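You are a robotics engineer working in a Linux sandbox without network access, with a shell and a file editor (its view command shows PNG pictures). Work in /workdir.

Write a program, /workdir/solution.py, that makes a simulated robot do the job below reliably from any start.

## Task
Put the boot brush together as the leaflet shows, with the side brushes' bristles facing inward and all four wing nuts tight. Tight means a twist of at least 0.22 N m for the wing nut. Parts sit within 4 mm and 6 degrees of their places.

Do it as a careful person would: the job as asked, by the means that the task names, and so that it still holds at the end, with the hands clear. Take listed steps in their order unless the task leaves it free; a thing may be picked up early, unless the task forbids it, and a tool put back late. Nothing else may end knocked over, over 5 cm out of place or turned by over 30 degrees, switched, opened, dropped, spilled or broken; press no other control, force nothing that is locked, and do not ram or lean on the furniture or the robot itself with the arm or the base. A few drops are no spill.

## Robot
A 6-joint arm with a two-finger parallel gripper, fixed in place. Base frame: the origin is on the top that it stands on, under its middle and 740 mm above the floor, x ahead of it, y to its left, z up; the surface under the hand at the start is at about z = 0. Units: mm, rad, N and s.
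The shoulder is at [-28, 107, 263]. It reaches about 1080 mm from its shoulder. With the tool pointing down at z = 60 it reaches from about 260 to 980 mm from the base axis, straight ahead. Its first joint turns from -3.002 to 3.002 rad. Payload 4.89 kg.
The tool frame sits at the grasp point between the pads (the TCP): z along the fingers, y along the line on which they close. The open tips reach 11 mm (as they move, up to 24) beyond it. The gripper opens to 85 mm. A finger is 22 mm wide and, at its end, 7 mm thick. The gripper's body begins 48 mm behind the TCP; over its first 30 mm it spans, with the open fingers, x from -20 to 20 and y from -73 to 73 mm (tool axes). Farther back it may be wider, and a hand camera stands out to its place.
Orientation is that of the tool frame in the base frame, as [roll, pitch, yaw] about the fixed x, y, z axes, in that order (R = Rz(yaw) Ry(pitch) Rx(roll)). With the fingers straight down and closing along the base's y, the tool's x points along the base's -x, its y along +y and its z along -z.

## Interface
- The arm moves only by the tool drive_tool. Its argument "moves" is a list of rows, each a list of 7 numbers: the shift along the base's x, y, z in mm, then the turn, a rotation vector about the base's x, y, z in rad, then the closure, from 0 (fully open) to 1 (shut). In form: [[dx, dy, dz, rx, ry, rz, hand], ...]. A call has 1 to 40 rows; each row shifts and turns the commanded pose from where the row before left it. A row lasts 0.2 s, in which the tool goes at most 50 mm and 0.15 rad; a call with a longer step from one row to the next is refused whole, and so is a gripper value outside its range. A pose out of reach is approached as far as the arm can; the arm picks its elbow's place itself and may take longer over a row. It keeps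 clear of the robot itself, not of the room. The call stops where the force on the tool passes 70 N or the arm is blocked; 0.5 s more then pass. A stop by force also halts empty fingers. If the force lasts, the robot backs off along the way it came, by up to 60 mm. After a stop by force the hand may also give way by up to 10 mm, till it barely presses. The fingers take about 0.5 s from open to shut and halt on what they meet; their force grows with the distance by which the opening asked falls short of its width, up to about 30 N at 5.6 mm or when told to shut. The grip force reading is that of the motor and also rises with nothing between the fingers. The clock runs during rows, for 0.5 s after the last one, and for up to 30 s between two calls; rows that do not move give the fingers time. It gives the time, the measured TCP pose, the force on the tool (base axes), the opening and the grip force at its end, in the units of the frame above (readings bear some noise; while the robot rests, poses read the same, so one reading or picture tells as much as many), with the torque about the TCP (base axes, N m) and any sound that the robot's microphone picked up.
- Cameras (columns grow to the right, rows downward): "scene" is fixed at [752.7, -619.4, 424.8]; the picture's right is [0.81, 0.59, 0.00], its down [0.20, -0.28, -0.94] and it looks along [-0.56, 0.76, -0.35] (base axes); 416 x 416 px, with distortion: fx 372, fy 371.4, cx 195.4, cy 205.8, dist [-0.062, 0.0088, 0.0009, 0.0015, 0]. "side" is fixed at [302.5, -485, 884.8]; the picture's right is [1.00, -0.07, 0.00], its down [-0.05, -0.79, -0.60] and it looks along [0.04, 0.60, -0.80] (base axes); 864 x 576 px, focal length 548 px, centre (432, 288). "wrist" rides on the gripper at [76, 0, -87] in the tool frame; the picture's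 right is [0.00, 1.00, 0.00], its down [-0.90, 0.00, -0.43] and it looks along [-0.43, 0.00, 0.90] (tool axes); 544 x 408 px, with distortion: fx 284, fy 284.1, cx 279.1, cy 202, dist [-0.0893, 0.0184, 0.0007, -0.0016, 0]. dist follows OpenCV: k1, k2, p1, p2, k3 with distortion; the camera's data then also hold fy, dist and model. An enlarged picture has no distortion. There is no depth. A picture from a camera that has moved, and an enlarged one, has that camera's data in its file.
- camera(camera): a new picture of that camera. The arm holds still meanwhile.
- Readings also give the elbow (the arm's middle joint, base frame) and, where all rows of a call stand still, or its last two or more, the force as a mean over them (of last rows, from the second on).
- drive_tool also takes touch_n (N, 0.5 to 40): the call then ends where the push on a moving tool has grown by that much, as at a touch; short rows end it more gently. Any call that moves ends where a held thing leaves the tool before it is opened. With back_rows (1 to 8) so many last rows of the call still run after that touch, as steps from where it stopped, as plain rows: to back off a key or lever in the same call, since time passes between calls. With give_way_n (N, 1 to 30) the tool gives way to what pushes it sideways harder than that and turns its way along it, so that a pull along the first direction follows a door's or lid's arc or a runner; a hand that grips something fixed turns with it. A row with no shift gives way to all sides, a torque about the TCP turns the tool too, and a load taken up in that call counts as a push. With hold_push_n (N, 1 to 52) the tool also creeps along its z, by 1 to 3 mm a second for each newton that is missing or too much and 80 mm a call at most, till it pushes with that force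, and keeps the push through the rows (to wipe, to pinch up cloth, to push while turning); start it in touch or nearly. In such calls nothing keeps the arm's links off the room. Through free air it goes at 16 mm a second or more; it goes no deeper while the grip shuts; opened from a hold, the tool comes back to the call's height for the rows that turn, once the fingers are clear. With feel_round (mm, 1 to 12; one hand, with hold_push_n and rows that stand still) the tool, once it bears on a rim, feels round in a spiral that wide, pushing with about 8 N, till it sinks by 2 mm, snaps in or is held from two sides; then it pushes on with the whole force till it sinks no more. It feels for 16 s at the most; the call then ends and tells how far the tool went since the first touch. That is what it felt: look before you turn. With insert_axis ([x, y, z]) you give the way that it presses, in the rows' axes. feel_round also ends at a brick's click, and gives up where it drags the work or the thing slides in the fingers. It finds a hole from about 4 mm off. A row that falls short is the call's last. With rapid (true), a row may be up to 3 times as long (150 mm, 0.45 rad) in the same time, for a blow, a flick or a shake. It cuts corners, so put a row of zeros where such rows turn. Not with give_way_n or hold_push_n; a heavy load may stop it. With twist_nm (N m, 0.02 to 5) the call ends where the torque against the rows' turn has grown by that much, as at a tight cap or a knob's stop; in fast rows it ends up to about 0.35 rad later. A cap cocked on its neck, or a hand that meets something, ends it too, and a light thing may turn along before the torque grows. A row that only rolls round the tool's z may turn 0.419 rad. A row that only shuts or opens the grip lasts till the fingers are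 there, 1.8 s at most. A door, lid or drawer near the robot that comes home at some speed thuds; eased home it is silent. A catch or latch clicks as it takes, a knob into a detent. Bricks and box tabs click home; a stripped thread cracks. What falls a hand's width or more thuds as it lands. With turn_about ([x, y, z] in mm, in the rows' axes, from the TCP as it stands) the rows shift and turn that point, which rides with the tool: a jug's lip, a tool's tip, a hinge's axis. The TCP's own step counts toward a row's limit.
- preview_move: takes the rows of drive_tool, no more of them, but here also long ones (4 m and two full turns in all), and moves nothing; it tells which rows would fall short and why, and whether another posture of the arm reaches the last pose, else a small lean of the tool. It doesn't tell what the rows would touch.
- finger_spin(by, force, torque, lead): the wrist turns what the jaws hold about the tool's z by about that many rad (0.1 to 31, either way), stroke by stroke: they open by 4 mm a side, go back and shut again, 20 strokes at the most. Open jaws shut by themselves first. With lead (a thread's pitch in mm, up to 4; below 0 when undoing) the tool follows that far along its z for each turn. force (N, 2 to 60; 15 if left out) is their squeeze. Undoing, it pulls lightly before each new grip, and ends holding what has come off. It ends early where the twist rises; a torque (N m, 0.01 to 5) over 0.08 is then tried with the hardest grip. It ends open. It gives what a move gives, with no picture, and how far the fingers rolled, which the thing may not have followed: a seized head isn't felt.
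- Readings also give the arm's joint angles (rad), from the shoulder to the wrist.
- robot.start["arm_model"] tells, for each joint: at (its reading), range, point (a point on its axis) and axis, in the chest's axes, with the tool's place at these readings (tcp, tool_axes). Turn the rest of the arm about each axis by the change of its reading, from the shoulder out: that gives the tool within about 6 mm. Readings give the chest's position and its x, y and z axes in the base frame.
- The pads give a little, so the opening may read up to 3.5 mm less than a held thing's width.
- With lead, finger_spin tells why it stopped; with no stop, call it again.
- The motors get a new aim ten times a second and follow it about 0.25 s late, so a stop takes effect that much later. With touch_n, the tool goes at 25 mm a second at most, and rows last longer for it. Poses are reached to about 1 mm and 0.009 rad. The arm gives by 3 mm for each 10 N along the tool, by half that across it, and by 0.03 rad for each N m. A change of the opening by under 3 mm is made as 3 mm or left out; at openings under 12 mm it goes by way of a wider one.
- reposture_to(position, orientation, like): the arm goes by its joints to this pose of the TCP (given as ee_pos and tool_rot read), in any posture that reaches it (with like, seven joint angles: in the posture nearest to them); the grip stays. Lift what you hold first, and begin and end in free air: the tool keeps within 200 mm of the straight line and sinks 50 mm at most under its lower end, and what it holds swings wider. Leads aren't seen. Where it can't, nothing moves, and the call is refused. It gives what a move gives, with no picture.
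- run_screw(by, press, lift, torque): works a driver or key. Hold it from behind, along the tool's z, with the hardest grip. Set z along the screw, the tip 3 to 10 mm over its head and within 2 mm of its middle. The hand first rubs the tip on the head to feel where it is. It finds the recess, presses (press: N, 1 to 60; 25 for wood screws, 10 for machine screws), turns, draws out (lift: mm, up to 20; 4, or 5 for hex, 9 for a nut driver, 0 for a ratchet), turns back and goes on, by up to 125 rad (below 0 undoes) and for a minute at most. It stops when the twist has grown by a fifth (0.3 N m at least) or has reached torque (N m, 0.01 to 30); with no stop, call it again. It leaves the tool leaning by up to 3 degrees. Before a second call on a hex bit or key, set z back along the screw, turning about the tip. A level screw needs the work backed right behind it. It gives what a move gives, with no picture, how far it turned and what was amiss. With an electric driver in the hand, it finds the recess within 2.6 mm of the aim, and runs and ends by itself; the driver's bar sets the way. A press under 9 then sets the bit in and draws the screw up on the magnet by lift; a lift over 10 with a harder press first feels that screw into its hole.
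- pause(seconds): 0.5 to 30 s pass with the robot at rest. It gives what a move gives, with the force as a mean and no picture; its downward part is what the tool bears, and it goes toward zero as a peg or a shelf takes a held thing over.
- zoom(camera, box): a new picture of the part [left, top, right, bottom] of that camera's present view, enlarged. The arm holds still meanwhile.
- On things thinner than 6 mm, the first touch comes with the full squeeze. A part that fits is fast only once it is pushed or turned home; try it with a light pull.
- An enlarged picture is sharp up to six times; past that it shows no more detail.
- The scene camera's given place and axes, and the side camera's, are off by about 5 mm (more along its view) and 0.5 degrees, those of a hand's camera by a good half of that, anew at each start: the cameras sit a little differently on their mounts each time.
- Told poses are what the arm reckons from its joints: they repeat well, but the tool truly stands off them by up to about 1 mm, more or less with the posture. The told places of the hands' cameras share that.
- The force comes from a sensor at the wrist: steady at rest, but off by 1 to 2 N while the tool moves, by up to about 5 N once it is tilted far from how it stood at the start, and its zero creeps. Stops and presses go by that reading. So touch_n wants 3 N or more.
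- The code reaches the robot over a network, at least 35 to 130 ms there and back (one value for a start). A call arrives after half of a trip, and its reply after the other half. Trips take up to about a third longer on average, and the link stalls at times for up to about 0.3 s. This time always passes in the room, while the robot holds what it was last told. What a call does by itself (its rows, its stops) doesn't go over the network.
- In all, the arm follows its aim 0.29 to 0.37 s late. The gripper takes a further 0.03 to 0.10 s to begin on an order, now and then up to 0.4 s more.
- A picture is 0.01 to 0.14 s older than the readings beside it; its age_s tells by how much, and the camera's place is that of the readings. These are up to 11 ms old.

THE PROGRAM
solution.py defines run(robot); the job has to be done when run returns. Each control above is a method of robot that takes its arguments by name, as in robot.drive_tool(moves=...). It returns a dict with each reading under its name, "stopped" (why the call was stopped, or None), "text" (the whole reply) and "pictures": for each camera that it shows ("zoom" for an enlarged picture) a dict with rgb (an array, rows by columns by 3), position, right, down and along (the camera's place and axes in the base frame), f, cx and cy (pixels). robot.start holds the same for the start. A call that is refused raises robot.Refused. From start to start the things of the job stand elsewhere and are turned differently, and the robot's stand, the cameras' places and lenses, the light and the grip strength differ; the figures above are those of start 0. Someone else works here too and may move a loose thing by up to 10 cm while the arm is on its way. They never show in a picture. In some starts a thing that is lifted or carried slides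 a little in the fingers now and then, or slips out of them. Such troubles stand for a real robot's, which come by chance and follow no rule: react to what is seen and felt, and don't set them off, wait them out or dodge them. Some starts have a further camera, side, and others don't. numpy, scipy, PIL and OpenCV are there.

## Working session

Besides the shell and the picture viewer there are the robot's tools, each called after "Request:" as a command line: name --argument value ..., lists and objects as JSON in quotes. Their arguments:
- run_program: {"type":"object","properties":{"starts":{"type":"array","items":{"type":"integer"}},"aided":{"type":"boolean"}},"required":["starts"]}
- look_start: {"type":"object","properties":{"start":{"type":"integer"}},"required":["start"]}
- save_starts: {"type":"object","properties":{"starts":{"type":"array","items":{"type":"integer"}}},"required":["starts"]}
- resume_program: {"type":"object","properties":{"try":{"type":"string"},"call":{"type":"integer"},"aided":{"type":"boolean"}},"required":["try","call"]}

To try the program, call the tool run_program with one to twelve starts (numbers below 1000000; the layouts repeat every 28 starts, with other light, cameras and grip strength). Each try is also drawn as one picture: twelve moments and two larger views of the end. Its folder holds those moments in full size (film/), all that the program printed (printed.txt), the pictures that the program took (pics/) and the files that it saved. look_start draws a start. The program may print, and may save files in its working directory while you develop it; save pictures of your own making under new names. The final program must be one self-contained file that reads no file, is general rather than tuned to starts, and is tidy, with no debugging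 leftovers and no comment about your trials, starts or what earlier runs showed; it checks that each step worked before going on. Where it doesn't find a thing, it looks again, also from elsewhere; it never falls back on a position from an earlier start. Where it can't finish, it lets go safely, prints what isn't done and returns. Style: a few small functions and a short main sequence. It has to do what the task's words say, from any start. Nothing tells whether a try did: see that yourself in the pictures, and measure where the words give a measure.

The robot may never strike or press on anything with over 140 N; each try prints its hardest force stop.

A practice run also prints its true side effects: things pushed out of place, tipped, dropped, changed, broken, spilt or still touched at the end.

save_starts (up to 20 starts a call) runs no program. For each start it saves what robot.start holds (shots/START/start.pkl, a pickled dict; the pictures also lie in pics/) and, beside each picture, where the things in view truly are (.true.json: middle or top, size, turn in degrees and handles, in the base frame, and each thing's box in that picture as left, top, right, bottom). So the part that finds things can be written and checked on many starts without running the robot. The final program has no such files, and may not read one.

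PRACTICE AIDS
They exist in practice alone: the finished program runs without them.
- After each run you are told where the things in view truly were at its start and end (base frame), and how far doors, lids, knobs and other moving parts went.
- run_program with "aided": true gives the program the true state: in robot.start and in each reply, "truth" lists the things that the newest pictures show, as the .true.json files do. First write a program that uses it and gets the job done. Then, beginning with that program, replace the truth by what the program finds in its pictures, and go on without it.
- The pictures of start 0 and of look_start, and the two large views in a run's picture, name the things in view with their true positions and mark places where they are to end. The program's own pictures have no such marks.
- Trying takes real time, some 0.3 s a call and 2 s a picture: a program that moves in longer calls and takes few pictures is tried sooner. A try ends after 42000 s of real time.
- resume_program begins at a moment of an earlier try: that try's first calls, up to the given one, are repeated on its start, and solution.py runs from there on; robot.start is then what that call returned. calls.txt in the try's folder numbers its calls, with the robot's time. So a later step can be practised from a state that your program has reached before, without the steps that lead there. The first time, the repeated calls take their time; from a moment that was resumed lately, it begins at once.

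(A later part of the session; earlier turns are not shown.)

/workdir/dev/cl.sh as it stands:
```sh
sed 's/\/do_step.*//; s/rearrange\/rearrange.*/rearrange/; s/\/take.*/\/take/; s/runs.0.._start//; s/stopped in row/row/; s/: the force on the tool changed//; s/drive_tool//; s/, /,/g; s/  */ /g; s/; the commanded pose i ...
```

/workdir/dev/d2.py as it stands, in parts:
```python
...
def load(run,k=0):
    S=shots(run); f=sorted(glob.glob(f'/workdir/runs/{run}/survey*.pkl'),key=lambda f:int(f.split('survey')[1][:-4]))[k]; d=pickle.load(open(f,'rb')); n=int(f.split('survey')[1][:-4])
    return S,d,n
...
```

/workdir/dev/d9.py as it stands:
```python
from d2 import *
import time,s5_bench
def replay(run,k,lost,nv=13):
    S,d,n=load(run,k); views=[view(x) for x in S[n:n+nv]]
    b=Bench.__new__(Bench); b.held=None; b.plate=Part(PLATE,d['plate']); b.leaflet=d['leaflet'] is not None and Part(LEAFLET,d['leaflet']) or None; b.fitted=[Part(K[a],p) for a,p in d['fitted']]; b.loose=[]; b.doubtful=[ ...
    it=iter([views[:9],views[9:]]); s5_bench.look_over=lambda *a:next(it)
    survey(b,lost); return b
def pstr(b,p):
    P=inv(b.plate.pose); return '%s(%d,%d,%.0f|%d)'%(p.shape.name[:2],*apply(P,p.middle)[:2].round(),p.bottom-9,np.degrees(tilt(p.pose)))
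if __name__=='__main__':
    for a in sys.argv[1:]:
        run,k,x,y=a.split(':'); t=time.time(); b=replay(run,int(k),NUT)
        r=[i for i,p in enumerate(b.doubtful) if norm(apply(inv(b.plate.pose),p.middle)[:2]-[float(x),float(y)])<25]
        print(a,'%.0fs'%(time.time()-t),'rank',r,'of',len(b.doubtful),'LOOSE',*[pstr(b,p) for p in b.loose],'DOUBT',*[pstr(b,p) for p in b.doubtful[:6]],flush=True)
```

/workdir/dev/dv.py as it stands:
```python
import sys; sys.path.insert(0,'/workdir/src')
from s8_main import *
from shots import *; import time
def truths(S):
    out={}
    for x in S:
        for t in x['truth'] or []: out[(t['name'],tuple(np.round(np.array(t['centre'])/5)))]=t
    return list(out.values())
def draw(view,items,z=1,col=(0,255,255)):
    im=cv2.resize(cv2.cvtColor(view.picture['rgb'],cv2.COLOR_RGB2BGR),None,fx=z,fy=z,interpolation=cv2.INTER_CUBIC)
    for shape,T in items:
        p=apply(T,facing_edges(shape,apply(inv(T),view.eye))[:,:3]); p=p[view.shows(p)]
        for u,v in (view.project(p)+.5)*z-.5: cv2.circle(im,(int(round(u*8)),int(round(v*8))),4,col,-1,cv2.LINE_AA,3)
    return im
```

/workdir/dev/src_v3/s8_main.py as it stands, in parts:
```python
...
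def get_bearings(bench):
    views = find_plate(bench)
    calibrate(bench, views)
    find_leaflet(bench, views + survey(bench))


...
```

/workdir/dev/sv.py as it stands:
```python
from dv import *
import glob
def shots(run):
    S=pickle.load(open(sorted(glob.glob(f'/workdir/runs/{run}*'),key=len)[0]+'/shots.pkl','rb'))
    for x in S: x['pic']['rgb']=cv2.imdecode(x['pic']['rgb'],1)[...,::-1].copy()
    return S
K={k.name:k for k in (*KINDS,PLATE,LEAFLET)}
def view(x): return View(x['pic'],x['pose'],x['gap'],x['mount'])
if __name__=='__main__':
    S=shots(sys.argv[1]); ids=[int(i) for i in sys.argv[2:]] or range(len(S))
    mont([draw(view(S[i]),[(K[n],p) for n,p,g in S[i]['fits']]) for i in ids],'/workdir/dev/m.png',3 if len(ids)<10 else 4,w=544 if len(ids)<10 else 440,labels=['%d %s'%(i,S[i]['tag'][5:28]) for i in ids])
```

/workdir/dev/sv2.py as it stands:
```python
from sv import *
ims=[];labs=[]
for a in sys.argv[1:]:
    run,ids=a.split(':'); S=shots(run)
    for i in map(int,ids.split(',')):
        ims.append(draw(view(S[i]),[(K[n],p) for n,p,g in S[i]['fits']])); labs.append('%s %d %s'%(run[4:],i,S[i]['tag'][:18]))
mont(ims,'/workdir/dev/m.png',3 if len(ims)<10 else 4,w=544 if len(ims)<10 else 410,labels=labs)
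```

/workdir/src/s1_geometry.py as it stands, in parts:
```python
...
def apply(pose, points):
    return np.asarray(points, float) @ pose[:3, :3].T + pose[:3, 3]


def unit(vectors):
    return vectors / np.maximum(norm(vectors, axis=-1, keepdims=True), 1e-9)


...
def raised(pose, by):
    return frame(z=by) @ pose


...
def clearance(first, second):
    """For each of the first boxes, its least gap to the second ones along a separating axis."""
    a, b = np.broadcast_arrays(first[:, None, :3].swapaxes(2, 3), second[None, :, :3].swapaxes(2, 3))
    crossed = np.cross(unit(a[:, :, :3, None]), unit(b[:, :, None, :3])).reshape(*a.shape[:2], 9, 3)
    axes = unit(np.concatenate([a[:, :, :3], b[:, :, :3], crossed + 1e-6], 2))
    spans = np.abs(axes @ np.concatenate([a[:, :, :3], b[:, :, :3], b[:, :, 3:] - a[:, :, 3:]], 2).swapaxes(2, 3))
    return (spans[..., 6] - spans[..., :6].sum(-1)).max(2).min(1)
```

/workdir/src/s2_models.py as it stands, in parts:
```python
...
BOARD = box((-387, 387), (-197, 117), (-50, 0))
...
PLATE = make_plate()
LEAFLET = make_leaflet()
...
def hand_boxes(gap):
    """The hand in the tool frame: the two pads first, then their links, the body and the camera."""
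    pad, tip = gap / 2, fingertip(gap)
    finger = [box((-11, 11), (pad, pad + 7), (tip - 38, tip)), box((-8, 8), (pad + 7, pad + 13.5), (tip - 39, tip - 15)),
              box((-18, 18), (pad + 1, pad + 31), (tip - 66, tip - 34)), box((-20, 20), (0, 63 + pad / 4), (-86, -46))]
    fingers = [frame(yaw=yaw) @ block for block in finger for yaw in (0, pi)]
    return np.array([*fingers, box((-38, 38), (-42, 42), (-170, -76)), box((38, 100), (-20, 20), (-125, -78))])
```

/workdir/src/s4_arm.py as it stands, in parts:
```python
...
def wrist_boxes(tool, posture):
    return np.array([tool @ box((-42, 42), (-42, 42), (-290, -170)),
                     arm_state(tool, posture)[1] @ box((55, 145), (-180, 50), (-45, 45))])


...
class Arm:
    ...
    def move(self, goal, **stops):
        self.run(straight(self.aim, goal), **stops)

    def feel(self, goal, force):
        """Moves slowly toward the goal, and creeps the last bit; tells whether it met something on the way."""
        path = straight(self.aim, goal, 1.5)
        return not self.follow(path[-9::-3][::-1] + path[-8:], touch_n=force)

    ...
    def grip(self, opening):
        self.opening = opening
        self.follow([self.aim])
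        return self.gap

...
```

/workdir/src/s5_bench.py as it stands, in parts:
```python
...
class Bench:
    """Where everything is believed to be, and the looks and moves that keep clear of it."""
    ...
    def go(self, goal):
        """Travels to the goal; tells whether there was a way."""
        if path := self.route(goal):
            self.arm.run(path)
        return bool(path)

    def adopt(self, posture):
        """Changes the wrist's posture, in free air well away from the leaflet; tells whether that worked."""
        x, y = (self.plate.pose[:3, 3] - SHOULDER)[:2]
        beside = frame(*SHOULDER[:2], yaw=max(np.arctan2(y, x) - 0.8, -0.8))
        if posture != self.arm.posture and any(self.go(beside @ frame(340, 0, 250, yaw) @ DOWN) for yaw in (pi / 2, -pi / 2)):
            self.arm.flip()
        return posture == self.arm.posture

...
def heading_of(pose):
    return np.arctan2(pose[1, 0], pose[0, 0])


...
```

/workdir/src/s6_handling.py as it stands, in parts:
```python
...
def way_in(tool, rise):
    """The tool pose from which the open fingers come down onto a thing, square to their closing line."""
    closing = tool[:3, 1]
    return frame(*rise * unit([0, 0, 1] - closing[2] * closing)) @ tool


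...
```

```bash
cd /workdir; cat src/s3_vision.py
```

```text
from s2_models import *
# ---------------------------------------------------------------- vision

class View:
    """A picture of the hand camera. `mount` corrects the camera's told pose."""

    def __init__(self, picture, tool, gap, mount):
        self.picture, self.tool = picture, tool
        self.told = np.eye(4)
        self.told[:3] = np.c_[picture["right"], picture["down"], picture["along"], picture["position"]]
        self.camera = self.told @ mount
        self.image = cv2.GaussianBlur(picture["rgb"].astype(np.float32), (0, 0), 0.7)
        self.hand = [faces(tool @ block) - [0, 0, 0, 2] for block in hand_boxes(gap)[:-1]]

    @property
    def eye(self):
        return self.camera[:3, 3]

    def project(self, points):
        lens, local = self.picture, apply(inv(self.camera), points)
        x, y = (np.clip(local[..., k] / np.maximum(local[..., 2], 1), -1.5, 1.5) for k in (0, 1))
        k1, k2, p1, p2, _ = lens.get("dist", np.zeros(5))
        r2 = x * x + y * y
        gain = 1 + k1 * r2 + k2 * r2 * r2
        x, y = x * gain + 2 * p1 * x * y + p2 * (r2 + 2 * x * x), y * gain + p1 * (r2 + 2 * y * y) + 2 * p2 * x * y
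        return np.stack([lens["cx"] + lens["f"] * x, lens["cy"] + lens.get("fy", lens["f"]) * y], -1) - 0.5

    def shows(self, points, solids=()):
        pixels = self.project(points)
        inside = ((pixels > 3) & (pixels < np.array(self.image.shape[1::-1]) - 4)).all(-1)
        inside[inside] = ~hidden(points[inside], self.eye, [*self.hand, *solids])
        return inside

    def sample(self, pixels):
        return cv2.remap(self.image, pixels.astype(np.float32), None, cv2.INTER_LINEAR, borderMode=cv2.BORDER_REPLICATE)


def hidden(points, eye, solids):
    covered = np.zeros(len(points), bool)
    for planes in solids:
        outside = points @ planes[:, :3].T + planes[:, 3] + 0.3
        rate = (eye - points) @ planes[:, :3].T + 1e-9
        enters, leaves = np.where(rate < 0, -outside / rate, 0), np.where(rate > 0, -outside / rate, 1)
        covered |= np.maximum(enters.max(1), 0) < np.minimum(leaves.min(1), 1)
    return covered


def solids_of(parts):
    return [planes @ inv(part.pose) for part in parts for planes in part.shape.solids]


def facing_edges(shape, eye):
    edges = shape.edges
    first, second = (((eye - edges[:, :3]) * edges[:, k:k + 3]).sum(1) > 0 for k in (6, 9))
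    edges = edges[np.where(edges[:, 12] > 0, first != second, first | second)]
    return edges[~hidden(edges[:, :3], eye, shape.solids)]


def match_edges(view, shape, pose, reach, solids):
    """Pairs each visible model edge point with the clearest picture edge within `reach` mm across it."""
    edges = facing_edges(shape, apply(inv(pose), view.eye))
    points = apply(pose, edges[:, :3])
    pixels = view.project(points)
    along = view.project(points + 0.5 * edges[:, 3:6] @ pose[:3, :3].T) - pixels
    scale = view.picture["f"] / norm(points - view.eye, axis=1)
    keep = view.shows(points, solids) & (norm(along, axis=1) > 0.15 * scale)
    if not keep.any():
        return None
    edges, pixels, along, scale = edges[keep], pixels[keep], unit(along[keep]), scale[keep]
    across = along[:, ::-1] * [1, -1]
    span = max(1.5, reach * np.median(scale))
    offsets = np.arange(-np.ceil(span) - 1, np.ceil(span) + 1.1, 0.5)
    aside = (along * np.clip(scale / 4, 0.7, 2)[:, None])[:, None]
    lanes = [view.sample(pixels[:, None] + offsets[:, None] * across[:, None] + k * aside) for k in (-1, 0, 1)]
    profile = sum(lanes) / 3
    level = profile.mean((1, 2))[:, None] + 25
    slope = norm(profile[:, 3:] - profile[:, :-3], axis=2) / level
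    clutter = norm(lanes[2] - lanes[0], axis=2)[:, 3:-2] / level
    before, peak, after, offsets = slope[:, :-2], slope[:, 1:-1], slope[:, 2:], offsets[1:-4] + 0.75
    clear = np.maximum(peak - 0.7 * clutter, 0)
    strength = clear ** 2 / (clear ** 2 + 0.06 ** 2) * (peak >= before) * (peak > after)
    best = np.arange(len(edges)), (strength * peak ** 0.3 * np.exp(-(offsets / span) ** 2)).argmax(1)
    between = np.clip((before - after) / np.minimum(before - 2 * peak + after, -1e-9), -1, 1)[best] / 4
    return SimpleNamespace(view=view, points=edges[:, :3], across=across, scale=scale, weight=edges[:, 13], share=keep.mean(),
                           target=pixels + (offsets[best[1]] + between)[:, None] * across, strength=strength[best])


def fit(views, shape, guess, spread, reach=4.0, others=(), pivot=None, mount=None):
    """Moves the shape onto the edges in the views; given a mount, corrects that as well.

    `spread` tells how far it may shift along and turn about the axes of the pivot, or else its own.
    Returns the pose, the share of edges that were found, how many whole sights of it the views make, and the mount.
    """
    pivot = guess if pivot is None else pivot
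    spread = np.array(spread if mount is None else [*spread, 3, 3, 3, 0.006, 0.006, 0.006], float)
    change, solids = np.zeros(len(spread)), solids_of(others)

    def posed(change):
        for view in views if mount is not None else ():
            view.camera = view.told @ mount @ nudge(change[6:])
        return pivot @ nudge(change[:6]) @ inv(pivot) @ guess

    def misfit(change):
        pose = posed(change)
        return np.concatenate([((m.view.project(apply(pose, m.points)) - m.target) * m.across).sum(1) / m.scale
                               for m in matches])

    for reach in np.geomspace(reach, 0.5, 4 + int(2 * np.log(reach))):
        matches = [m for view in views if (m := match_edges(view, shape, posed(change), reach, solids))]
        if sum(len(m.points) for m in matches) < 12:
            return SimpleNamespace(pose=guess, quality=0.0, sightings=0.0, mount=mount)
        weight, strength, scale = (np.concatenate([vars(m)[key] for m in matches]) for key in ("weight", "strength", "scale"))
        noise, error = np.hypot(0.12, 0.4 / scale), misfit(change)
        slopes = np.stack([(misfit(change + probe) - error) / 1e-4 for probe in np.eye(len(spread)) * 1e-4], 1)
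        step = np.zeros(len(spread))
        for _ in range(6):
            trust = weight * strength / (1 + ((error + slopes @ step) / np.maximum(reach / 2, 2 * noise)) ** 2) ** 2
            pull = slopes.T * trust / (4 * noise) ** 2
            step = np.linalg.solve(pull @ slopes + np.diag(spread ** -2), -pull @ error - change / spread ** 2)
        change = change + step
    quality = np.average(strength * np.exp(-((error + slopes @ step) / (3 * noise)) ** 2), weights=weight)
    return SimpleNamespace(pose=posed(change), quality=quality, sightings=sum(m.share for m in matches),
                           mount=None if mount is None else mount @ nudge(change[6:]))


class EdgeMap:
    """What several views show of an area, seen from straight above at a range of heights."""

    def __init__(self, views, area, size, cell=2.0):
        self.views, self.area, self.cell, self.layer = views, area, cell, cache(self.directions)
        self.x, self.y = np.meshgrid(*(np.arange(-length / 2, length / 2, cell) for length in size))

    def directions(self, height):
        """Edge directions at this height, as doubled angles in complex numbers."""
        grid = apply(self.area, np.dstack([self.x, self.y, 0 * self.x + height]))
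        total, weights = np.zeros(self.x.shape, np.complex64), np.zeros(self.x.shape, np.float32)
        for view in self.views:
            coarse = grid[::4, ::4]
            shown = view.shows(coarse.reshape(-1, 3)).reshape(coarse.shape[:2]).astype(np.uint8)
            left, top, width, depth = 4 * np.array(cv2.boundingRect(shown))
            window = np.s_[top:top + depth, left:left + width]
            if min(width, depth) > 8:
                steep = (cv2.erode(shown, None) * unit(view.eye - coarse)[..., 2] ** 6).astype(np.float32)
                weight = cv2.resize(steep, self.x.shape[::-1])[window]
                down, right = np.gradient(np.log(view.sample(view.project(grid[window])) + 25), axis=(0, 1))
                doubled = ((right + 1j * down) ** 2).sum(2)
                total[window] += weight * doubled / (abs(doubled) + 0.05 ** 2)
                weights[window] += weight
        return total / (weights + 0.03)

    def candidates(self, shape, rest):
        """Poses, best first, at which both halves of the shape's upper outline find edges."""
        edges = facing_edges(shape, apply(inv(rest), [0, 0, 1e5]))
        points, tangents = apply(rest, edges[:, :3]), edges[:, 3:6] @ rest[:3, :3].T
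        level = 3 * np.bincount((points[:, 2] / 3 + 0.5).astype(int)).argmax()
        keep = (abs(points[:, 2] - level) < 10) & (abs(tangents[:, 2]) < 0.8)
        spots, normals = ((v[:, 0] + 1j * v[:, 1])[keep] for v in (points / self.cell, 1j * unit(tangents[:, :2])))
        upper = spots.imag > spots.imag.mean()
        layers = np.array([self.layer(level + rise) for rise in (-9, -6, -3, 0, 3)])
        field, half = np.take_along_axis(layers, abs(layers).argmax(0)[None], 0)[0], int(abs(spots).max()) + 2
        field = np.pad(np.dstack([field.real, field.imag]).astype(np.float32), ((half, half), (half, half), (0, 0)))
        field = cv2.GaussianBlur(field, (0, 0), 0.6)

        def score(yaw, chosen):
            turned, template = spots[chosen] * np.exp(1j * yaw) + half * (1 + 1j), np.zeros((2 * half + 1,) * 2, complex)
            np.add.at(template, (turned.imag.round().astype(int), turned.real.round().astype(int)),
                      (normals[chosen] * np.exp(1j * yaw)) ** 2 / len(turned))
            return cv2.matchTemplate(field, np.dstack([template.real, template.imag]).astype(np.float32), cv2.TM_CCORR)

        yaws = np.arange(0, 2 * pi if tilt(rest) else pi, min(0.15, 1.6 / half))
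        scores = np.array([np.minimum(score(yaw, upper), score(yaw, ~upper)) for yaw in yaws])
        best, which = scores.max(0), scores.argmax(0)
        peaks = map(tuple, np.argwhere((best == cv2.dilate(best, np.ones((9, 9)))) & (best > 0.2)))
        return [self.area @ frame(self.x[at], self.y[at], 0, yaws[which[at]]) @ rest
                for at in sorted(peaks, key=lambda at: -best[at])]


class EdgeVolume:
    """An edge map's layers as one block, emptied inside the known boxes, to find things at any height and slope."""

    def __init__(self, edge_map, known):
        self.area, self.random = edge_map.area, np.random.default_rng(0)
        self.cell = np.array([edge_map.cell, edge_map.cell, 3])
        self.origin = [edge_map.x[0, 0], edge_map.y[0, 0], 0] - self.cell
        self.field = np.zeros((*np.add(edge_map.x.T.shape, 2), 59), np.complex64)
        for level in range(1, 58):
            layer = self.field[..., level]
            layer[1:-1, 1:-1] = edge_map.directions(3 * level - 3).T
            cells = np.argwhere(abs(layer) > 0.15)
            points = apply(self.area, self.origin + np.insert(cells, 2, level, 1) * self.cell)
            for planes in map(faces, known):
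                layer[tuple(cells[(points @ planes[:, :3].T + planes[:, 3] < 2).all(1)].T)] = 0
        self.clear = np.argwhere(abs(self.field) > 0.5)

    def score(self, poses, points, tangents):
        turns = poses[..., :3, :3].swapaxes(-1, -2)
        cells = ((points @ turns + poses[..., None, :3, 3] - self.origin) / self.cell + 0.5).astype(int)
        values = self.field[tuple(np.moveaxis(cells.clip(0, np.array(self.field.shape) - 1), -1, 0))]
        return -(values * (tangents @ turns @ [1, -1j, 0]) ** 2).real.mean(-1)

    def trials(self, points, tangents, count):
        """Random poses, each of which lays one of the points along a clear edge."""
        cells, which = self.random.choice(self.clear, count), self.random.integers(len(points), size=count)
        yaws = np.angle(-self.field[tuple(cells.T)]) / 2 - np.angle(tangents[which] @ [1, 1j, 0]) + pi * (np.arange(count) % 2)
        poses = nudge(np.outer(yaws, np.eye(6)[5])) @ nudge(self.random.normal(size=(count, 6)) * [0, 0, 0, 0.3, 0.2, 0.03])
        poses[:, :3, 3] = self.origin + cells * self.cell - (poses[:, :3, :3] @ points[which, :, None])[..., 0]
        return poses

    def candidates(self, shape, rest):
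        """Distinct poses, best first: the best of many trials climb in ever smaller steps."""
        edges = facing_edges(shape, apply(inv(rest), [0, 0, 1e5]))
        edges = edges[::len(edges) // 70 + 1]
        rest = frame(*-apply(rest, edges[:, :3]).mean(0)) @ rest
        model = apply(rest, edges[:, :3]), edges[:, 3:6] @ rest[:3, :3].T
        length, width, _ = np.ptp(model[0], axis=0)
        batches = (self.trials(*model, 4000) for _ in range(60))
        poses = np.concatenate([batch[np.argsort(-self.score(batch, *model))[:20]] for batch in batches])
        for scale in np.geomspace(1, 0.2, 12):
            steps = self.random.normal(size=(30, 6)) * (self.random.random((30, 6)) < 0.35)
            steps = nudge([np.zeros(6), *steps * scale * [length / 8, 3, 7, 10 / width, 25 / length, 8 / length]])
            scores = np.array([self.score(poses @ step, *model) for step in steps]).T
            poses = poses @ steps[scores.argmax(1)]
        best = []
        for pose in poses[np.argsort(-scores.max(1))]:
            if all(distance(pose, other) > length / 4 for other in best):
                best.append(pose)
        return [self.area @ pose @ rest for pose in best]
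```

```bash
cd /workdir/dev; python3 sv2.py 023_start3:164,165,166,182; ls -la m.png
```

```text
-rw-r--r-- 1 agent agent 1174628 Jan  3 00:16 m.png
```

View /workdir/dev/m.png

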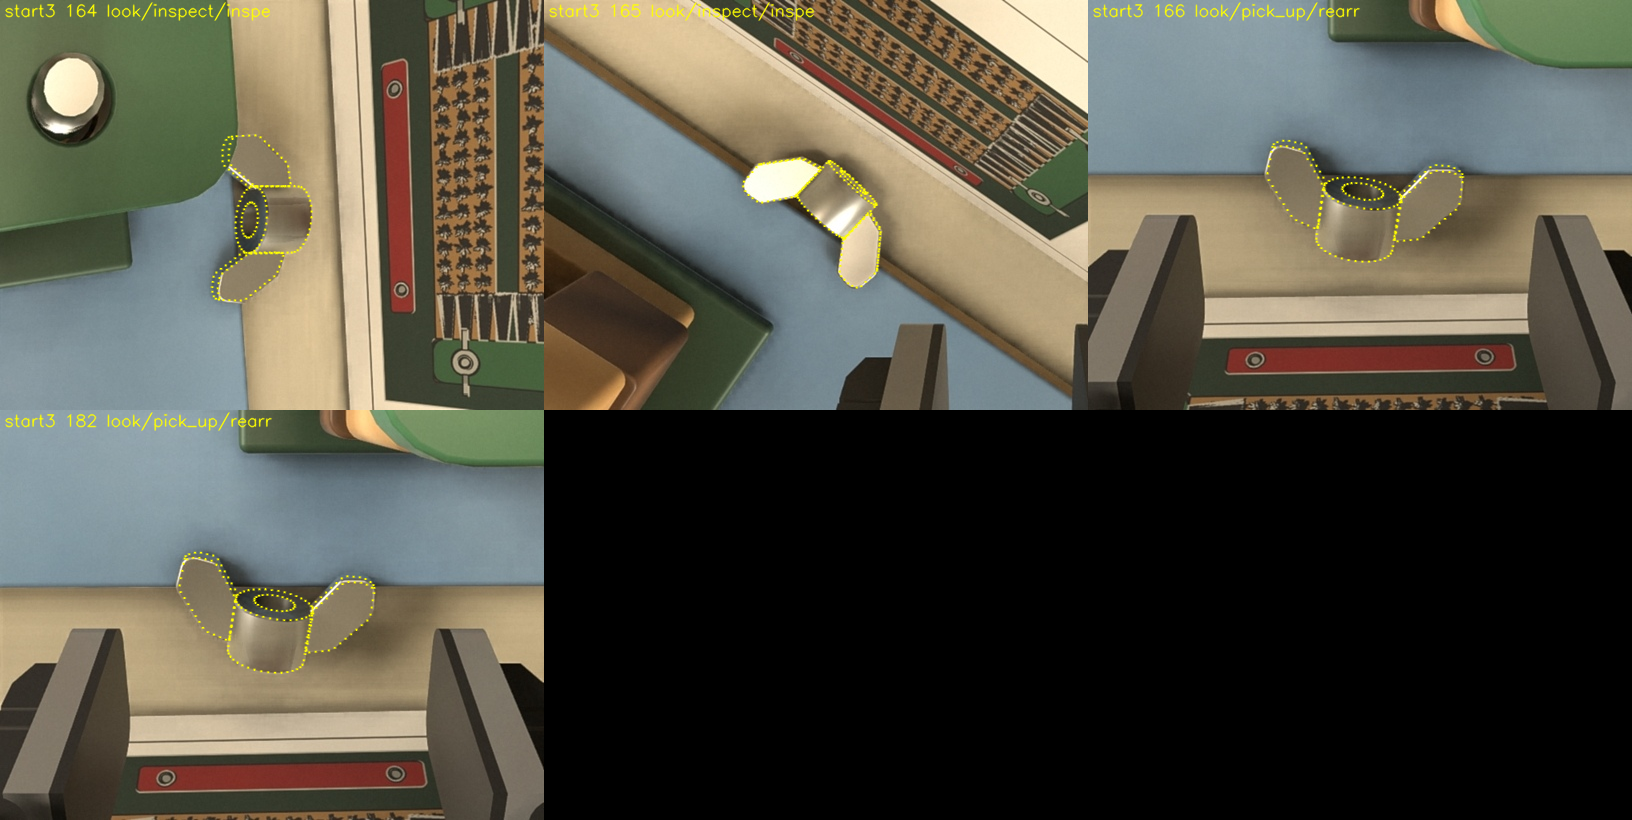

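```bash
cd /workdir/dev; cat d2.py sv.py | head -60; cat > d11.py <<'E'
from d9 import *
S=shots('023_start3')
import glob,pickle
for f,i,pos,gap in (('survey151',166,[507.1,228.5,39.6],50.8),('survey167',182,[507.6,228.7,39.5],46.8),('survey183',198,[513.7,223.0,44.2],56.1),('survey199',214,[514.4,222.7,41.2],56.1)):
    d=pickle.load(open('/workdir/runs/023_start3/%s.pkl'%f,'rb'))
    T=S[i]['pose'].copy(); T[:3,3]=pos; P=d['plate']
    print('tool in plate',apply(inv(P),T[:3,3]).round(1),'z',(inv(P)@T)[:3,2].round(2),'x',(inv(P)@T)[:3,0].round(2),'leaflet',(inv(P)@d['leaflet'])[:3,3].round(1),np.degrees(heading_of(inv(P)@d['leaflet'])).round(1))
    hb=np.concatenate([T@hand_boxes(gap),wrist_boxes(T,1)])
    for n,bx in [('leaf',d['leaflet']@LEAFLET.boxes),('plate',P@PLATE.boxes),('board',(P@BOARD)[None])]+[(a[:4],p@K[a].boxes) for a,p in d['fitted']]:
        c=clearance(hb,bx)
        if c.min()<14: print('  ',n,c.round(0))
print([ (t['name'],t['centre'],t['size'],t['yaw']) for t in S[166]['truth'] if 'leaf' in t['name']], d['leaflet'][:3,3])
E
python3 d11.py
```

```text
from sv import *
import glob,resource
def load(run,k=0):
    S=shots(run); f=sorted(glob.glob(f'/workdir/runs/{run}/survey*.pkl'),key=lambda f:int(f.split('survey')[1][:-4]))[k]; d=pickle.load(open(f,'rb')); n=int(f.split('survey')[1][:-4])
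    return S,d,n
def blk(views,shape,pose):
        points = apply(pose @ shape.boxes[-1], list(product(np.linspace(-0.8, 0.8, 7), repeat=3)))
        body, votes = [faces(pose @ shape.boxes[0])], [[0.3]]
        for view in views:
            black = view.sample(view.project(points)[None])[0].mean(1) < 0.5 * np.median(view.image[::8, ::8])
            votes.append(np.where(hidden(points, view.eye, body), 0.3, black)[view.shows(points)])
        return np.concatenate(votes).mean().round(2)
if __name__=='__main__':
  for run in ('018_start8','018_start7','018_start26','018_start15','018_start1'):
    S,d,n=load(run); views=[view(x) for x in S[n:n+9]]
    print(run,[(m[:4],float(blk(views,K[m],p)),float(blk(views,K[m],p@K[m].twin))) for m,p in d['loose'] if 'brush' in m])
    views=[view(x) for x in S[n+9:n+11]]; print('   ',[(m[:4],float(blk(views,K[m],p)),float(blk(views,K[m],p@K[m].twin))) for m,p in d['loose'] if 'sole' in m])
  S,d,n=load('018_start8',1); views=[view(x) for x in S[n:n+13]]
  t=time.time(); vol=EdgeVolume(EdgeMap(views,d['plate']@frame(0,-100,-9),(960,720),2.5),np.concatenate([d['plate']@PLATE.boxes,d['leaflet']@LEAFLET.boxes])); print(time.time()-t,len(vol.clear))
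  for sh in (SOLE,RAIL,NUT):
    t=time.time(); res=[(k,i,*fit_loose(views,sh,g,(),4)) for k,r in enumerate(sh.rests) for i,g in enumerate(vol.candidates(sh,r.pose)[:15])]
    print(sh.name,'%.0fs'%(time.time()-t),[(k,i,round(float(q),2),apply(inv(d['plate']),p.middle).round().tolist()) for k,i,q,p in sorted(res,key=lambda r:-r[2])[:8]])
  print(resource.getrusage(0).ru_maxrss/1e3)
from dv import *
import glob
def shots(run):
    S=pickle.load(open(sorted(glob.glob(f'/workdir/runs/{run}*'),key=len)[0]+'/shots.pkl','rb'))
    for x in S: x['pic']['rgb']=cv2.imdecode(x['pic']['rgb'],1)[...,::-1].copy()
    return S
K={k.name:k for k in (*KINDS,PLATE,LEAFLET)}
def view(x): return View(x['pic'],x['pose'],x['gap'],x['mount'])
if __name__=='__main__':
    S=shots(sys.argv[1]); ids=[int(i) for i in sys.argv[2:]] or range(len(S))
    mont([draw(view(S[i]),[(K[n],p) for n,p,g in S[i]['fits']]) for i in ids],'/workdir/dev/m.png',3 if len(ids)<10 else 4,w=544 if len(ids)<10 else 440,labels=['%d %s'%(i,S[i]['tag'][5:28]) for i in ids])
tool in plate [128.1 125.7  30.6] z [ 0.   -0.3  -0.95] x [ 0.   -0.95  0.3 ] leaflet [ 25.1 238.4  -6.9] 0.9
   leaf [ 19.  20.  25.  26.  19.  20.  24.  25.  14.  89.  30. 100.]
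   plate [ 22.  22.  29.  29.  46.  46.  53.  53.  45.  13. 105. 127.]
   board [ 11.  11.  26.  26.  45.  45.  78.  78. 108. 116. 202. 233.]
tool in plate [128.1 126.6  30.5] z [ 0.   -0.3  -0.95] x [-0.   -0.95  0.3 ] leaflet [ 24.7 238.5  -6.9] 1.0
   leaf [18. 19. 24. 25. 18. 20. 23. 25. 13. 88. 29. 99.]
   plate [ 23.  23.  33.  33.  46.  46.  54.  54.  46.  13. 105. 127.]
   board [ 11.  11.  26.  26.  44.  45.  78.  78. 108. 116. 202. 232.]
tool in plate [136.5 126.7  35.2] z [-0.23 -0.31 -0.92] x [ 0.08 -0.95  0.3 ] leaflet [ 24.7 238.4  -6.9] 1.0
   leaf [25. 18. 32. 23. 25. 15. 26. 18. 10. 87. 24. 97.]
   board [ 24.   9.  40.  22.  57.  37.  81.  65. 101. 114. 192. 238.]
tool in plate [137.2 127.1  32.2] z [-0.23 -0.3  -0.92] x [ 0.08 -0.95  0.29] leaflet [ 24.7 238.5  -6.9] 1.0
   leaf [23. 16. 30. 21. 23. 13. 25. 17.  8. 85. 24. 96.]
   board [ 21.   6.  38.  19.  55.  34.  78.  62.  98. 110. 189. 235.]
[('boot brush leaflet', [514.0, 381.0, 133.0], [420.0, 193.0, 265.0], -44.0)] [514.224715   381.01157128   2.06753614]
```

```bash
cd /workdir/dev; cat build.py; cat > d12.py <<'E'
from d9 import *
S=shots('023_start3')
print(repr(S[166]['pose'].round(5).tolist())); print(repr(S[198]['pose'].round(5).tolist()))
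E
python3 d12.py; grep -n "^#\|joint" ../runs/023_start3/log.txt | head -3
```

```text
import sys,glob,re
parts=[re.sub(r'^from s\d_\w+ import \*\n','',open(f).read()) for f in sorted(glob.glob('/workdir/src/s?_*.py'))]
src='\n\n'.join(parts)
for extra in sys.argv[1:]: src+='\n\n'+open('/workdir/dev/'+extra+'.py').read()
open('/workdir/solution.py','w').write(src)
print(len(src.splitlines()),'lines')
[[-0.67632, -0.70616, -0.20957, 506.3], [-0.67389, 0.70805, -0.21106, 228.2], [0.29743, -0.00152, -0.95474, 79.0], [0.0, 0.0, 0.0, 1.0]]
[[-0.61885, -0.68571, -0.38317, 521.3], [-0.72702, 0.68471, -0.05115, 215.5], [0.29743, 0.24692, -0.92226, 85.1], [0.0, 0.0, 0.0, 1.0]]
```

```bash
cd /workdir/dev; cat > e14.py <<'E'
def experiment(robot):
    b=Bench(robot); a=b.arm; get_bearings(b)
    for T,gap in (([[-0.67632, -0.70616, -0.20957, 506.3], [-0.67389, 0.70805, -0.21106, 228.2], [0.29743, -0.00152, -0.95474, 79.0], [0.0, 0.0, 0.0, 1.0]],50.8),([[-0.61885, -0.68571, -0.38317, 521.3], [-0.72702, 0.68471, -0.05115, 215.5], [0.29743, 0.24692, -0.92226, 85.1], [0.0, 0.0, 0.0, 1.0]],56.1)):
        T=np.array(T); T[:3,:3]=Rotation.from_matrix(T[:3,:3]).as_matrix(); a.grip(gap)
        for posture in (a.posture,-a.posture):
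            if b.adopt(posture) and b.go(T): break
        r0=robot.pause(seconds=1); F0,M0=np.array(r0['wrist_force']),np.array(r0['wrist_torque'])
        met=a.feel(way_in(T,-55),5); print('posture',a.posture,'met',met,a.pose[:3,3].round(1))
        if met:
            for k in range(4):
                a.move(way_in(a.aim,-1.2)); r=robot.pause(seconds=1); F=a.pose[:3,:3].T@(r['wrist_force']-F0); M=a.pose[:3,:3].T@(r['wrist_torque']-M0)*1000
                print(' ',a.pose[:3,3].round(1),'F',F.round(1),'M',M.round(0),'nearest',(np.cross(F,M)/(F@F)).round(0),'dir',unit(F).round(2))
            hb=np.concatenate([a.pose@hand_boxes(gap),wrist_boxes(a.pose,a.posture)]); print('  leaf',clearance(hb,b.leaflet.boxes).round(0),'plate',clearance(hb,b.plate.boxes).round(0))
            robot.camera(camera='scene'); robot.camera(camera='wrist')
            try: robot.camera(camera='side')
            except Exception: pass
        a.move(T); a.move(raised(T,120))
E
cd ..; python3 dev/build.py hook e14
```

```text
1403 lines
```

Request:
run_program --starts '[3]'

```text
start 3: the program ran to its end; ended at 122 s after 79 calls; force stops 0; side effects: none; picture: runs/024_start3/film.png
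truly, at the start (base frame, mm): mud scraper bar middle [456.0, -25.0, 29.0], turned -45.0 degrees; sole brush middle [224.0, 125.0, 28.0], turned -45.0 degrees; sole brush middle [41.0, 288.0, 28.0], turned -45.0 degrees; sole brush middle [343.0, -113.0, 26.0], turned -167.0 degrees; spacer rail middle [216.0, 385.0, 24.0], turned -45.0 degrees; side brush middle [159.0, 442.0, 32.0], turned -45.0 degrees; top bar middle [103.0, 498.0, 15.0], turned -45.0 degrees; spacer rail middle [484.0, 117.0, 24.0], turned -45.0 degrees; side brush middle [541.0, 60.0, 32.0], turned 135.0 degrees; top bar middle [598.0, 3.0, 15.0], turned -45.0 degrees; wing nut middle [2.0, 408.0, 18.0], turned -43.0 degrees; wing nut middle [53.0, 378.0, 19.0], turned 45.0 degrees; wing nut middle [92.0, 339.0, 19.0], turned 45.0 degrees; wing nut middle [131.0, 300.0, 19.0], turned 45.0 degrees; boot brush plate middle [329.0, 230.0, 67.0], turned -45.0 degrees; boot brush leaflet middle [514.0, 381.0, 133.0], turned -44.0 degrees
truly, at the end (base frame, mm): mud scraper bar middle [456.0, -25.0, 29.0], turned -45.0 degrees; sole brush middle [224.0, 125.0, 28.0], turned -45.0 degrees; sole brush middle [41.0, 288.0, 28.0], turned -45.0 degrees; sole brush middle [343.0, -113.0, 26.0], turned -167.0 degrees; spacer rail middle [216.0, 385.0, 24.0], turned -45.0 degrees; side brush middle [159.0, 442.0, 32.0], turned -45.0 degrees; top bar middle [103.0, 498.0, 15.0], turned -45.0 degrees; spacer rail middle [484.0, 117.0, 24.0], turned -45.0 degrees; side brush middle [541.0, 60.0, 32.0], turned 135.0 degrees; top bar middle [598.0, 3.0, 15.0], turned -45.0 degrees; wing nut middle [2.0, 408.0, 18.0], turned -43.0 degrees; wing nut middle [53.0, 378.0, 19.0], turned 45.0 degrees; wing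 nut middle [92.0, 339.0, 19.0], turned 45.0 degrees; wing nut middle [131.0, 300.0, 19.0], turned 45.0 degrees; boot brush leaflet middle [515.0, 382.0, 133.0], turned -44.0 degrees; boot brush plate middle [329.0, 230.0, 67.0], turned -45.0 degrees
posture 1 met True [506.6 229.3  42.6]
  [505.8 228.6  41.8] F [-0.3 -0.9  0.3] M [-150.   42.    6.] nearest [ -18.  -44. -144.] dir [-0.31 -0.9   0.31]
  [505.9 228.5  39.9] F [ 0.1 -0.9  0.4] M [-131.   28.   -9.] nearest [  -2.  -46. -119.] dir [ 0.12 -0.93  0.35]
  [506.1 228.7  39.2] F [ 1.1 -0.4 -1. ] M [-100. -128.  -10.] nearest [-54.  48. -75.] dir [ 0.69 -0.27 -0.67]
  [506.1 228.7  38.7] F [ 1.7 -0.3 -1.9] M [ -87. -220.  -26.] nearest [-62.  32. -61.] dir [ 0.66 -0.14 -0.74]
  leaf [ 19.  19.  25.  26.  19.  20.  25.  25.  14.  89.  32. 101.] plate [ 21.  21.  28.  28.  44.  45.  52.  52.  43.  11. 103. 125.]
posture 1 met True [513.8 222.   46.6]
  [513.7 222.   46. ] F [ 1.   0.1 -0.2] M [ 19. -96.  13.] nearest [-19. -17. -97.] dir [ 0.97  0.13 -0.21]
  [513.6 222.1  45.1] F [ 1.4 -0.  -1.3] M [  19. -184.   12.] nearest [-63. -11. -71.] dir [ 0.75 -0.01 -0.67]
  [513.4 222.8  44.1] F [ 1.3  0.4 -1.4] M [  56. -160.  -13.] nearest [-58. -16. -60.] dir [ 0.67  0.22 -0.71]
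  [513.5 222.4  42.7] F [ 2.   0.5 -2.1] M [  66. -238.  -19.] nearest [-60. -12. -60.] dir [ 0.68  0.17 -0.71]
  leaf [24. 17. 31. 22. 25. 15. 26. 18. 10. 87. 26. 98.] plate [ 23.  27.  39.  37.  45.  50.  53.  53.  45.  32. 116. 144.]
real 137 s, cpu 50 s, sim 122 s, 15 pictures
```

```bash
cd /workdir; grep -n "DROP\|SURVEY\|TRUTH\|INSPECT\|SETBACK\|REARR" runs/023_start0/log.txt | sh dev/cl.sh 150 | head -24; echo;  grep -n "DROP\|SURVEY\|TRUTH\|INSPECT\|SETBACK\|REARR" runs/023_start13/log.txt | sh dev/cl.sh 150 | tail -48 | head -20
```

```text
5: 55.1 SURVEY shots 6 cpu 40 side(271,30,-0.2|90|0) mud (270,-90,-0.1|0|0) side(-271,30,0.0|-89|0) spac(-190,30,-0.3|89|0) spac(190,30,-0.1|90|0) top
6: 90.9 INSPECT sole(0,-148,-0.3|0|0) shots 15
19: 148.1 INSPECT sole(-245,-163,-0.3|-179|0) shots 20
22: 186.5 DROP sole(-1,41,134.1|0|0) call 101
23: 189.0 SETBACK dropped line_up/fit_bar
30: 265.6 SURVEY shots 23 cpu 90 sole(302,-219,-9.5|135|3)
31: 265.6 TRUTH (-1,14,8.0|0|0) (-8,57,5.0|182|97) (302,-219,-9.0|-44|4)
32: 305.6 INSPECT sole(302,-219,-9.3|135|3) shots 36
62: 404.5 SETBACK the sole brush does not go onto its studs fit_bar
71: 470.4 SURVEY shots 42 cpu 89 
72: 470.4 TRUTH (-1,14,8.0|0|0) (-9,56,7.0|182|93) (-1,65,39.0|180|9)
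73: 504.3 INSPECT sole(-43,130,2.3|-178|89) shots 55
75: 530.4 SETBACK the sole brush has moved pick_up/rearrange
81: 589.2 SURVEY shots 58 cpu 86 
82: 589.2 TRUTH (-1,14,8.0|0|0) (-8,56,6.0|182|94) (-1,65,39.0|180|9)
83: 625.3 INSPECT-FAILED sole(-396,-67,-12.9|-90|76) shots 71
84: 638.0 INSPECT-FAILED sole(1,64,9.0|179|0) shots 73
85: 650.4 INSPECT-FAILED sole(-394,0,-11.8|-89|75) shots 75
86: 662.8 INSPECT sole(-35,129,3.0|-178|88) shots 77
89: 691.0 SETBACK the fingers met something beside the sole brush pick_up/rearrange
95: 748.1 SURVEY shots 80 cpu 90 sole(-8,58,9.4|-178|72)
96: 748.1 TRUTH (-1,15,8.0|0|0) (-8,55,7.0|181|93) (0,65,39.0|180|9)
97: 782.1 INSPECT-FAILED sole(-8,58,9.4|-178|72) shots 93
98: 795.2 INSPECT sole(-407,-28,-5.7|-90|93) shots 95

287:2004.6 SETBACK dropped line_up/fit_nut
293:2058.4 SURVEY shots 189 cpu 74 wing(21,-44,45.4|-164|91) wing(-233,-82,-0.6|-55|89)
294:2058.4 TRUTH (20,-42,39.0|195|90) (-105,64,109.0|69|0) (-234,-83,-6.0|-55|90) (-106,-32,109.0|59|0)
295:2104.7 INSPECT wing(21,-44,45.1|-164|89) shots 202
301:2141.9 REARRANGE wing(21,-44,45.1|-164|89) True gap 17.6 -> wing(156,-161,0.0|150|89)
302:2154.8 INSPECT wing(160,-155,-0.5|150|90) shots 205
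307:2198.9 REARRANGE wing(160,-155,-0.5|150|90) True gap 28.4 -> wing(198,10,0.0|-100|24)
308:2206.0 INSPECT wing(207,1,-0.3|-130|0) shots 208
312:2241.8 SETBACK a move ended early (row 5: the held thing left the tool) go/line_up/line_up/fit_nut
318:2296.1 SURVEY shots 211 cpu 82 wing(105,-78,7.9|149|0) wing(-233,-82,-0.6|-56|89)
319:2296.1 TRUTH (105,-77,8.0|149|0) (-105,64,109.0|69|0) (-234,-83,-6.0|-55|90) (-106,-32,109.0|59|0)
320:2331.5 INSPECT wing(105,-77,7.1|149|0) shots 224
325:2364.3 REARRANGE wing(105,-77,7.1|149|0) True gap 3.6 -> wing(160,-155,0.0|150|0)
326:2377.9 INSPECT wing(157,-151,-1.0|140|9) shots 227
351:2569.7 INSPECT wing(-233,-83,-0.6|-55|89) shots 233
356:2616.5 REARRANGE wing(-233,-83,-0.6|-55|89) True gap 28.4 -> wing(-238,-45,0.0|100|23)
357:2623.0 INSPECT wing(-246,-55,-0.3|130|0) shots 236
360:2646.9 DROP wing(-14,44,144.0|-176|0) call 1600
361:2649.3 SETBACK dropped line_up/fit_nut
367:2702.7 SURVEY shots 239 cpu 77 wing(-13,38,33.7|1|73)
```

```bash
cd /workdir; sed -n '360,400p' runs/023_start13/log.txt | grep -v "fit plate\|free_hand\|preview" | sh dev/cl.sh 150 | head -16; cd dev; python3 sv2.py 023_start0:27,32,33,34,35 023_start13:243,252,253
```

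```text
2646.9 DROP wing(-14,44,144.0|-176|0) call 1600
2649.3 SETBACK dropped line_up/fit_nut
2702.7 SURVEY shots 239 cpu 77 wing(-13,38,33.7|1|73)
2702.7 TRUTH (104,-32,109.0|0|0) (-105,64,109.0|69|0) (-14,37,32.0|181|63) (-106,-32,109.0|59|0)
2738.9 INSPECT wing(-14,38,31.7|1|65) shots 252
2738.9 REARRANGE wing(-14,38,31.7|1|65) False gap None -> wing(-14,38,31.7|1|65)
2738.9 SETBACK no wing nut can be taken take/fit_nut
2801.5 SURVEY shots 254 cpu 79 wing(-404,-334,-9.2|52|79)
2801.5 TRUTH (104,-32,109.0|0|0) (-105,64,109.0|69|0) (-14,36,32.0|181|63) (-106,-32,109.0|59|0)
2848.9 INSPECT-FAILED wing(-404,-334,-9.2|52|79) shots 267
2848.9 SETBACK no wing nut can be taken take/fit_nut
2917.2 SURVEY shots 269 cpu 85 wing(-13,38,33.5|1|71)
2917.2 TRUTH (104,-32,109.0|0|0) (-106,64,109.0|69|0) (-14,36,32.0|181|63) (-106,-32,109.0|59|0)
2953.4 INSPECT wing(-14,38,32.5|1|64) shots 282
2953.4 REARRANGE wing(-14,38,32.5|1|64) False gap None -> wing(-14,38,32.5|1|64)
2953.4 SETBACK no wing nut can be taken take/fit_nut
```

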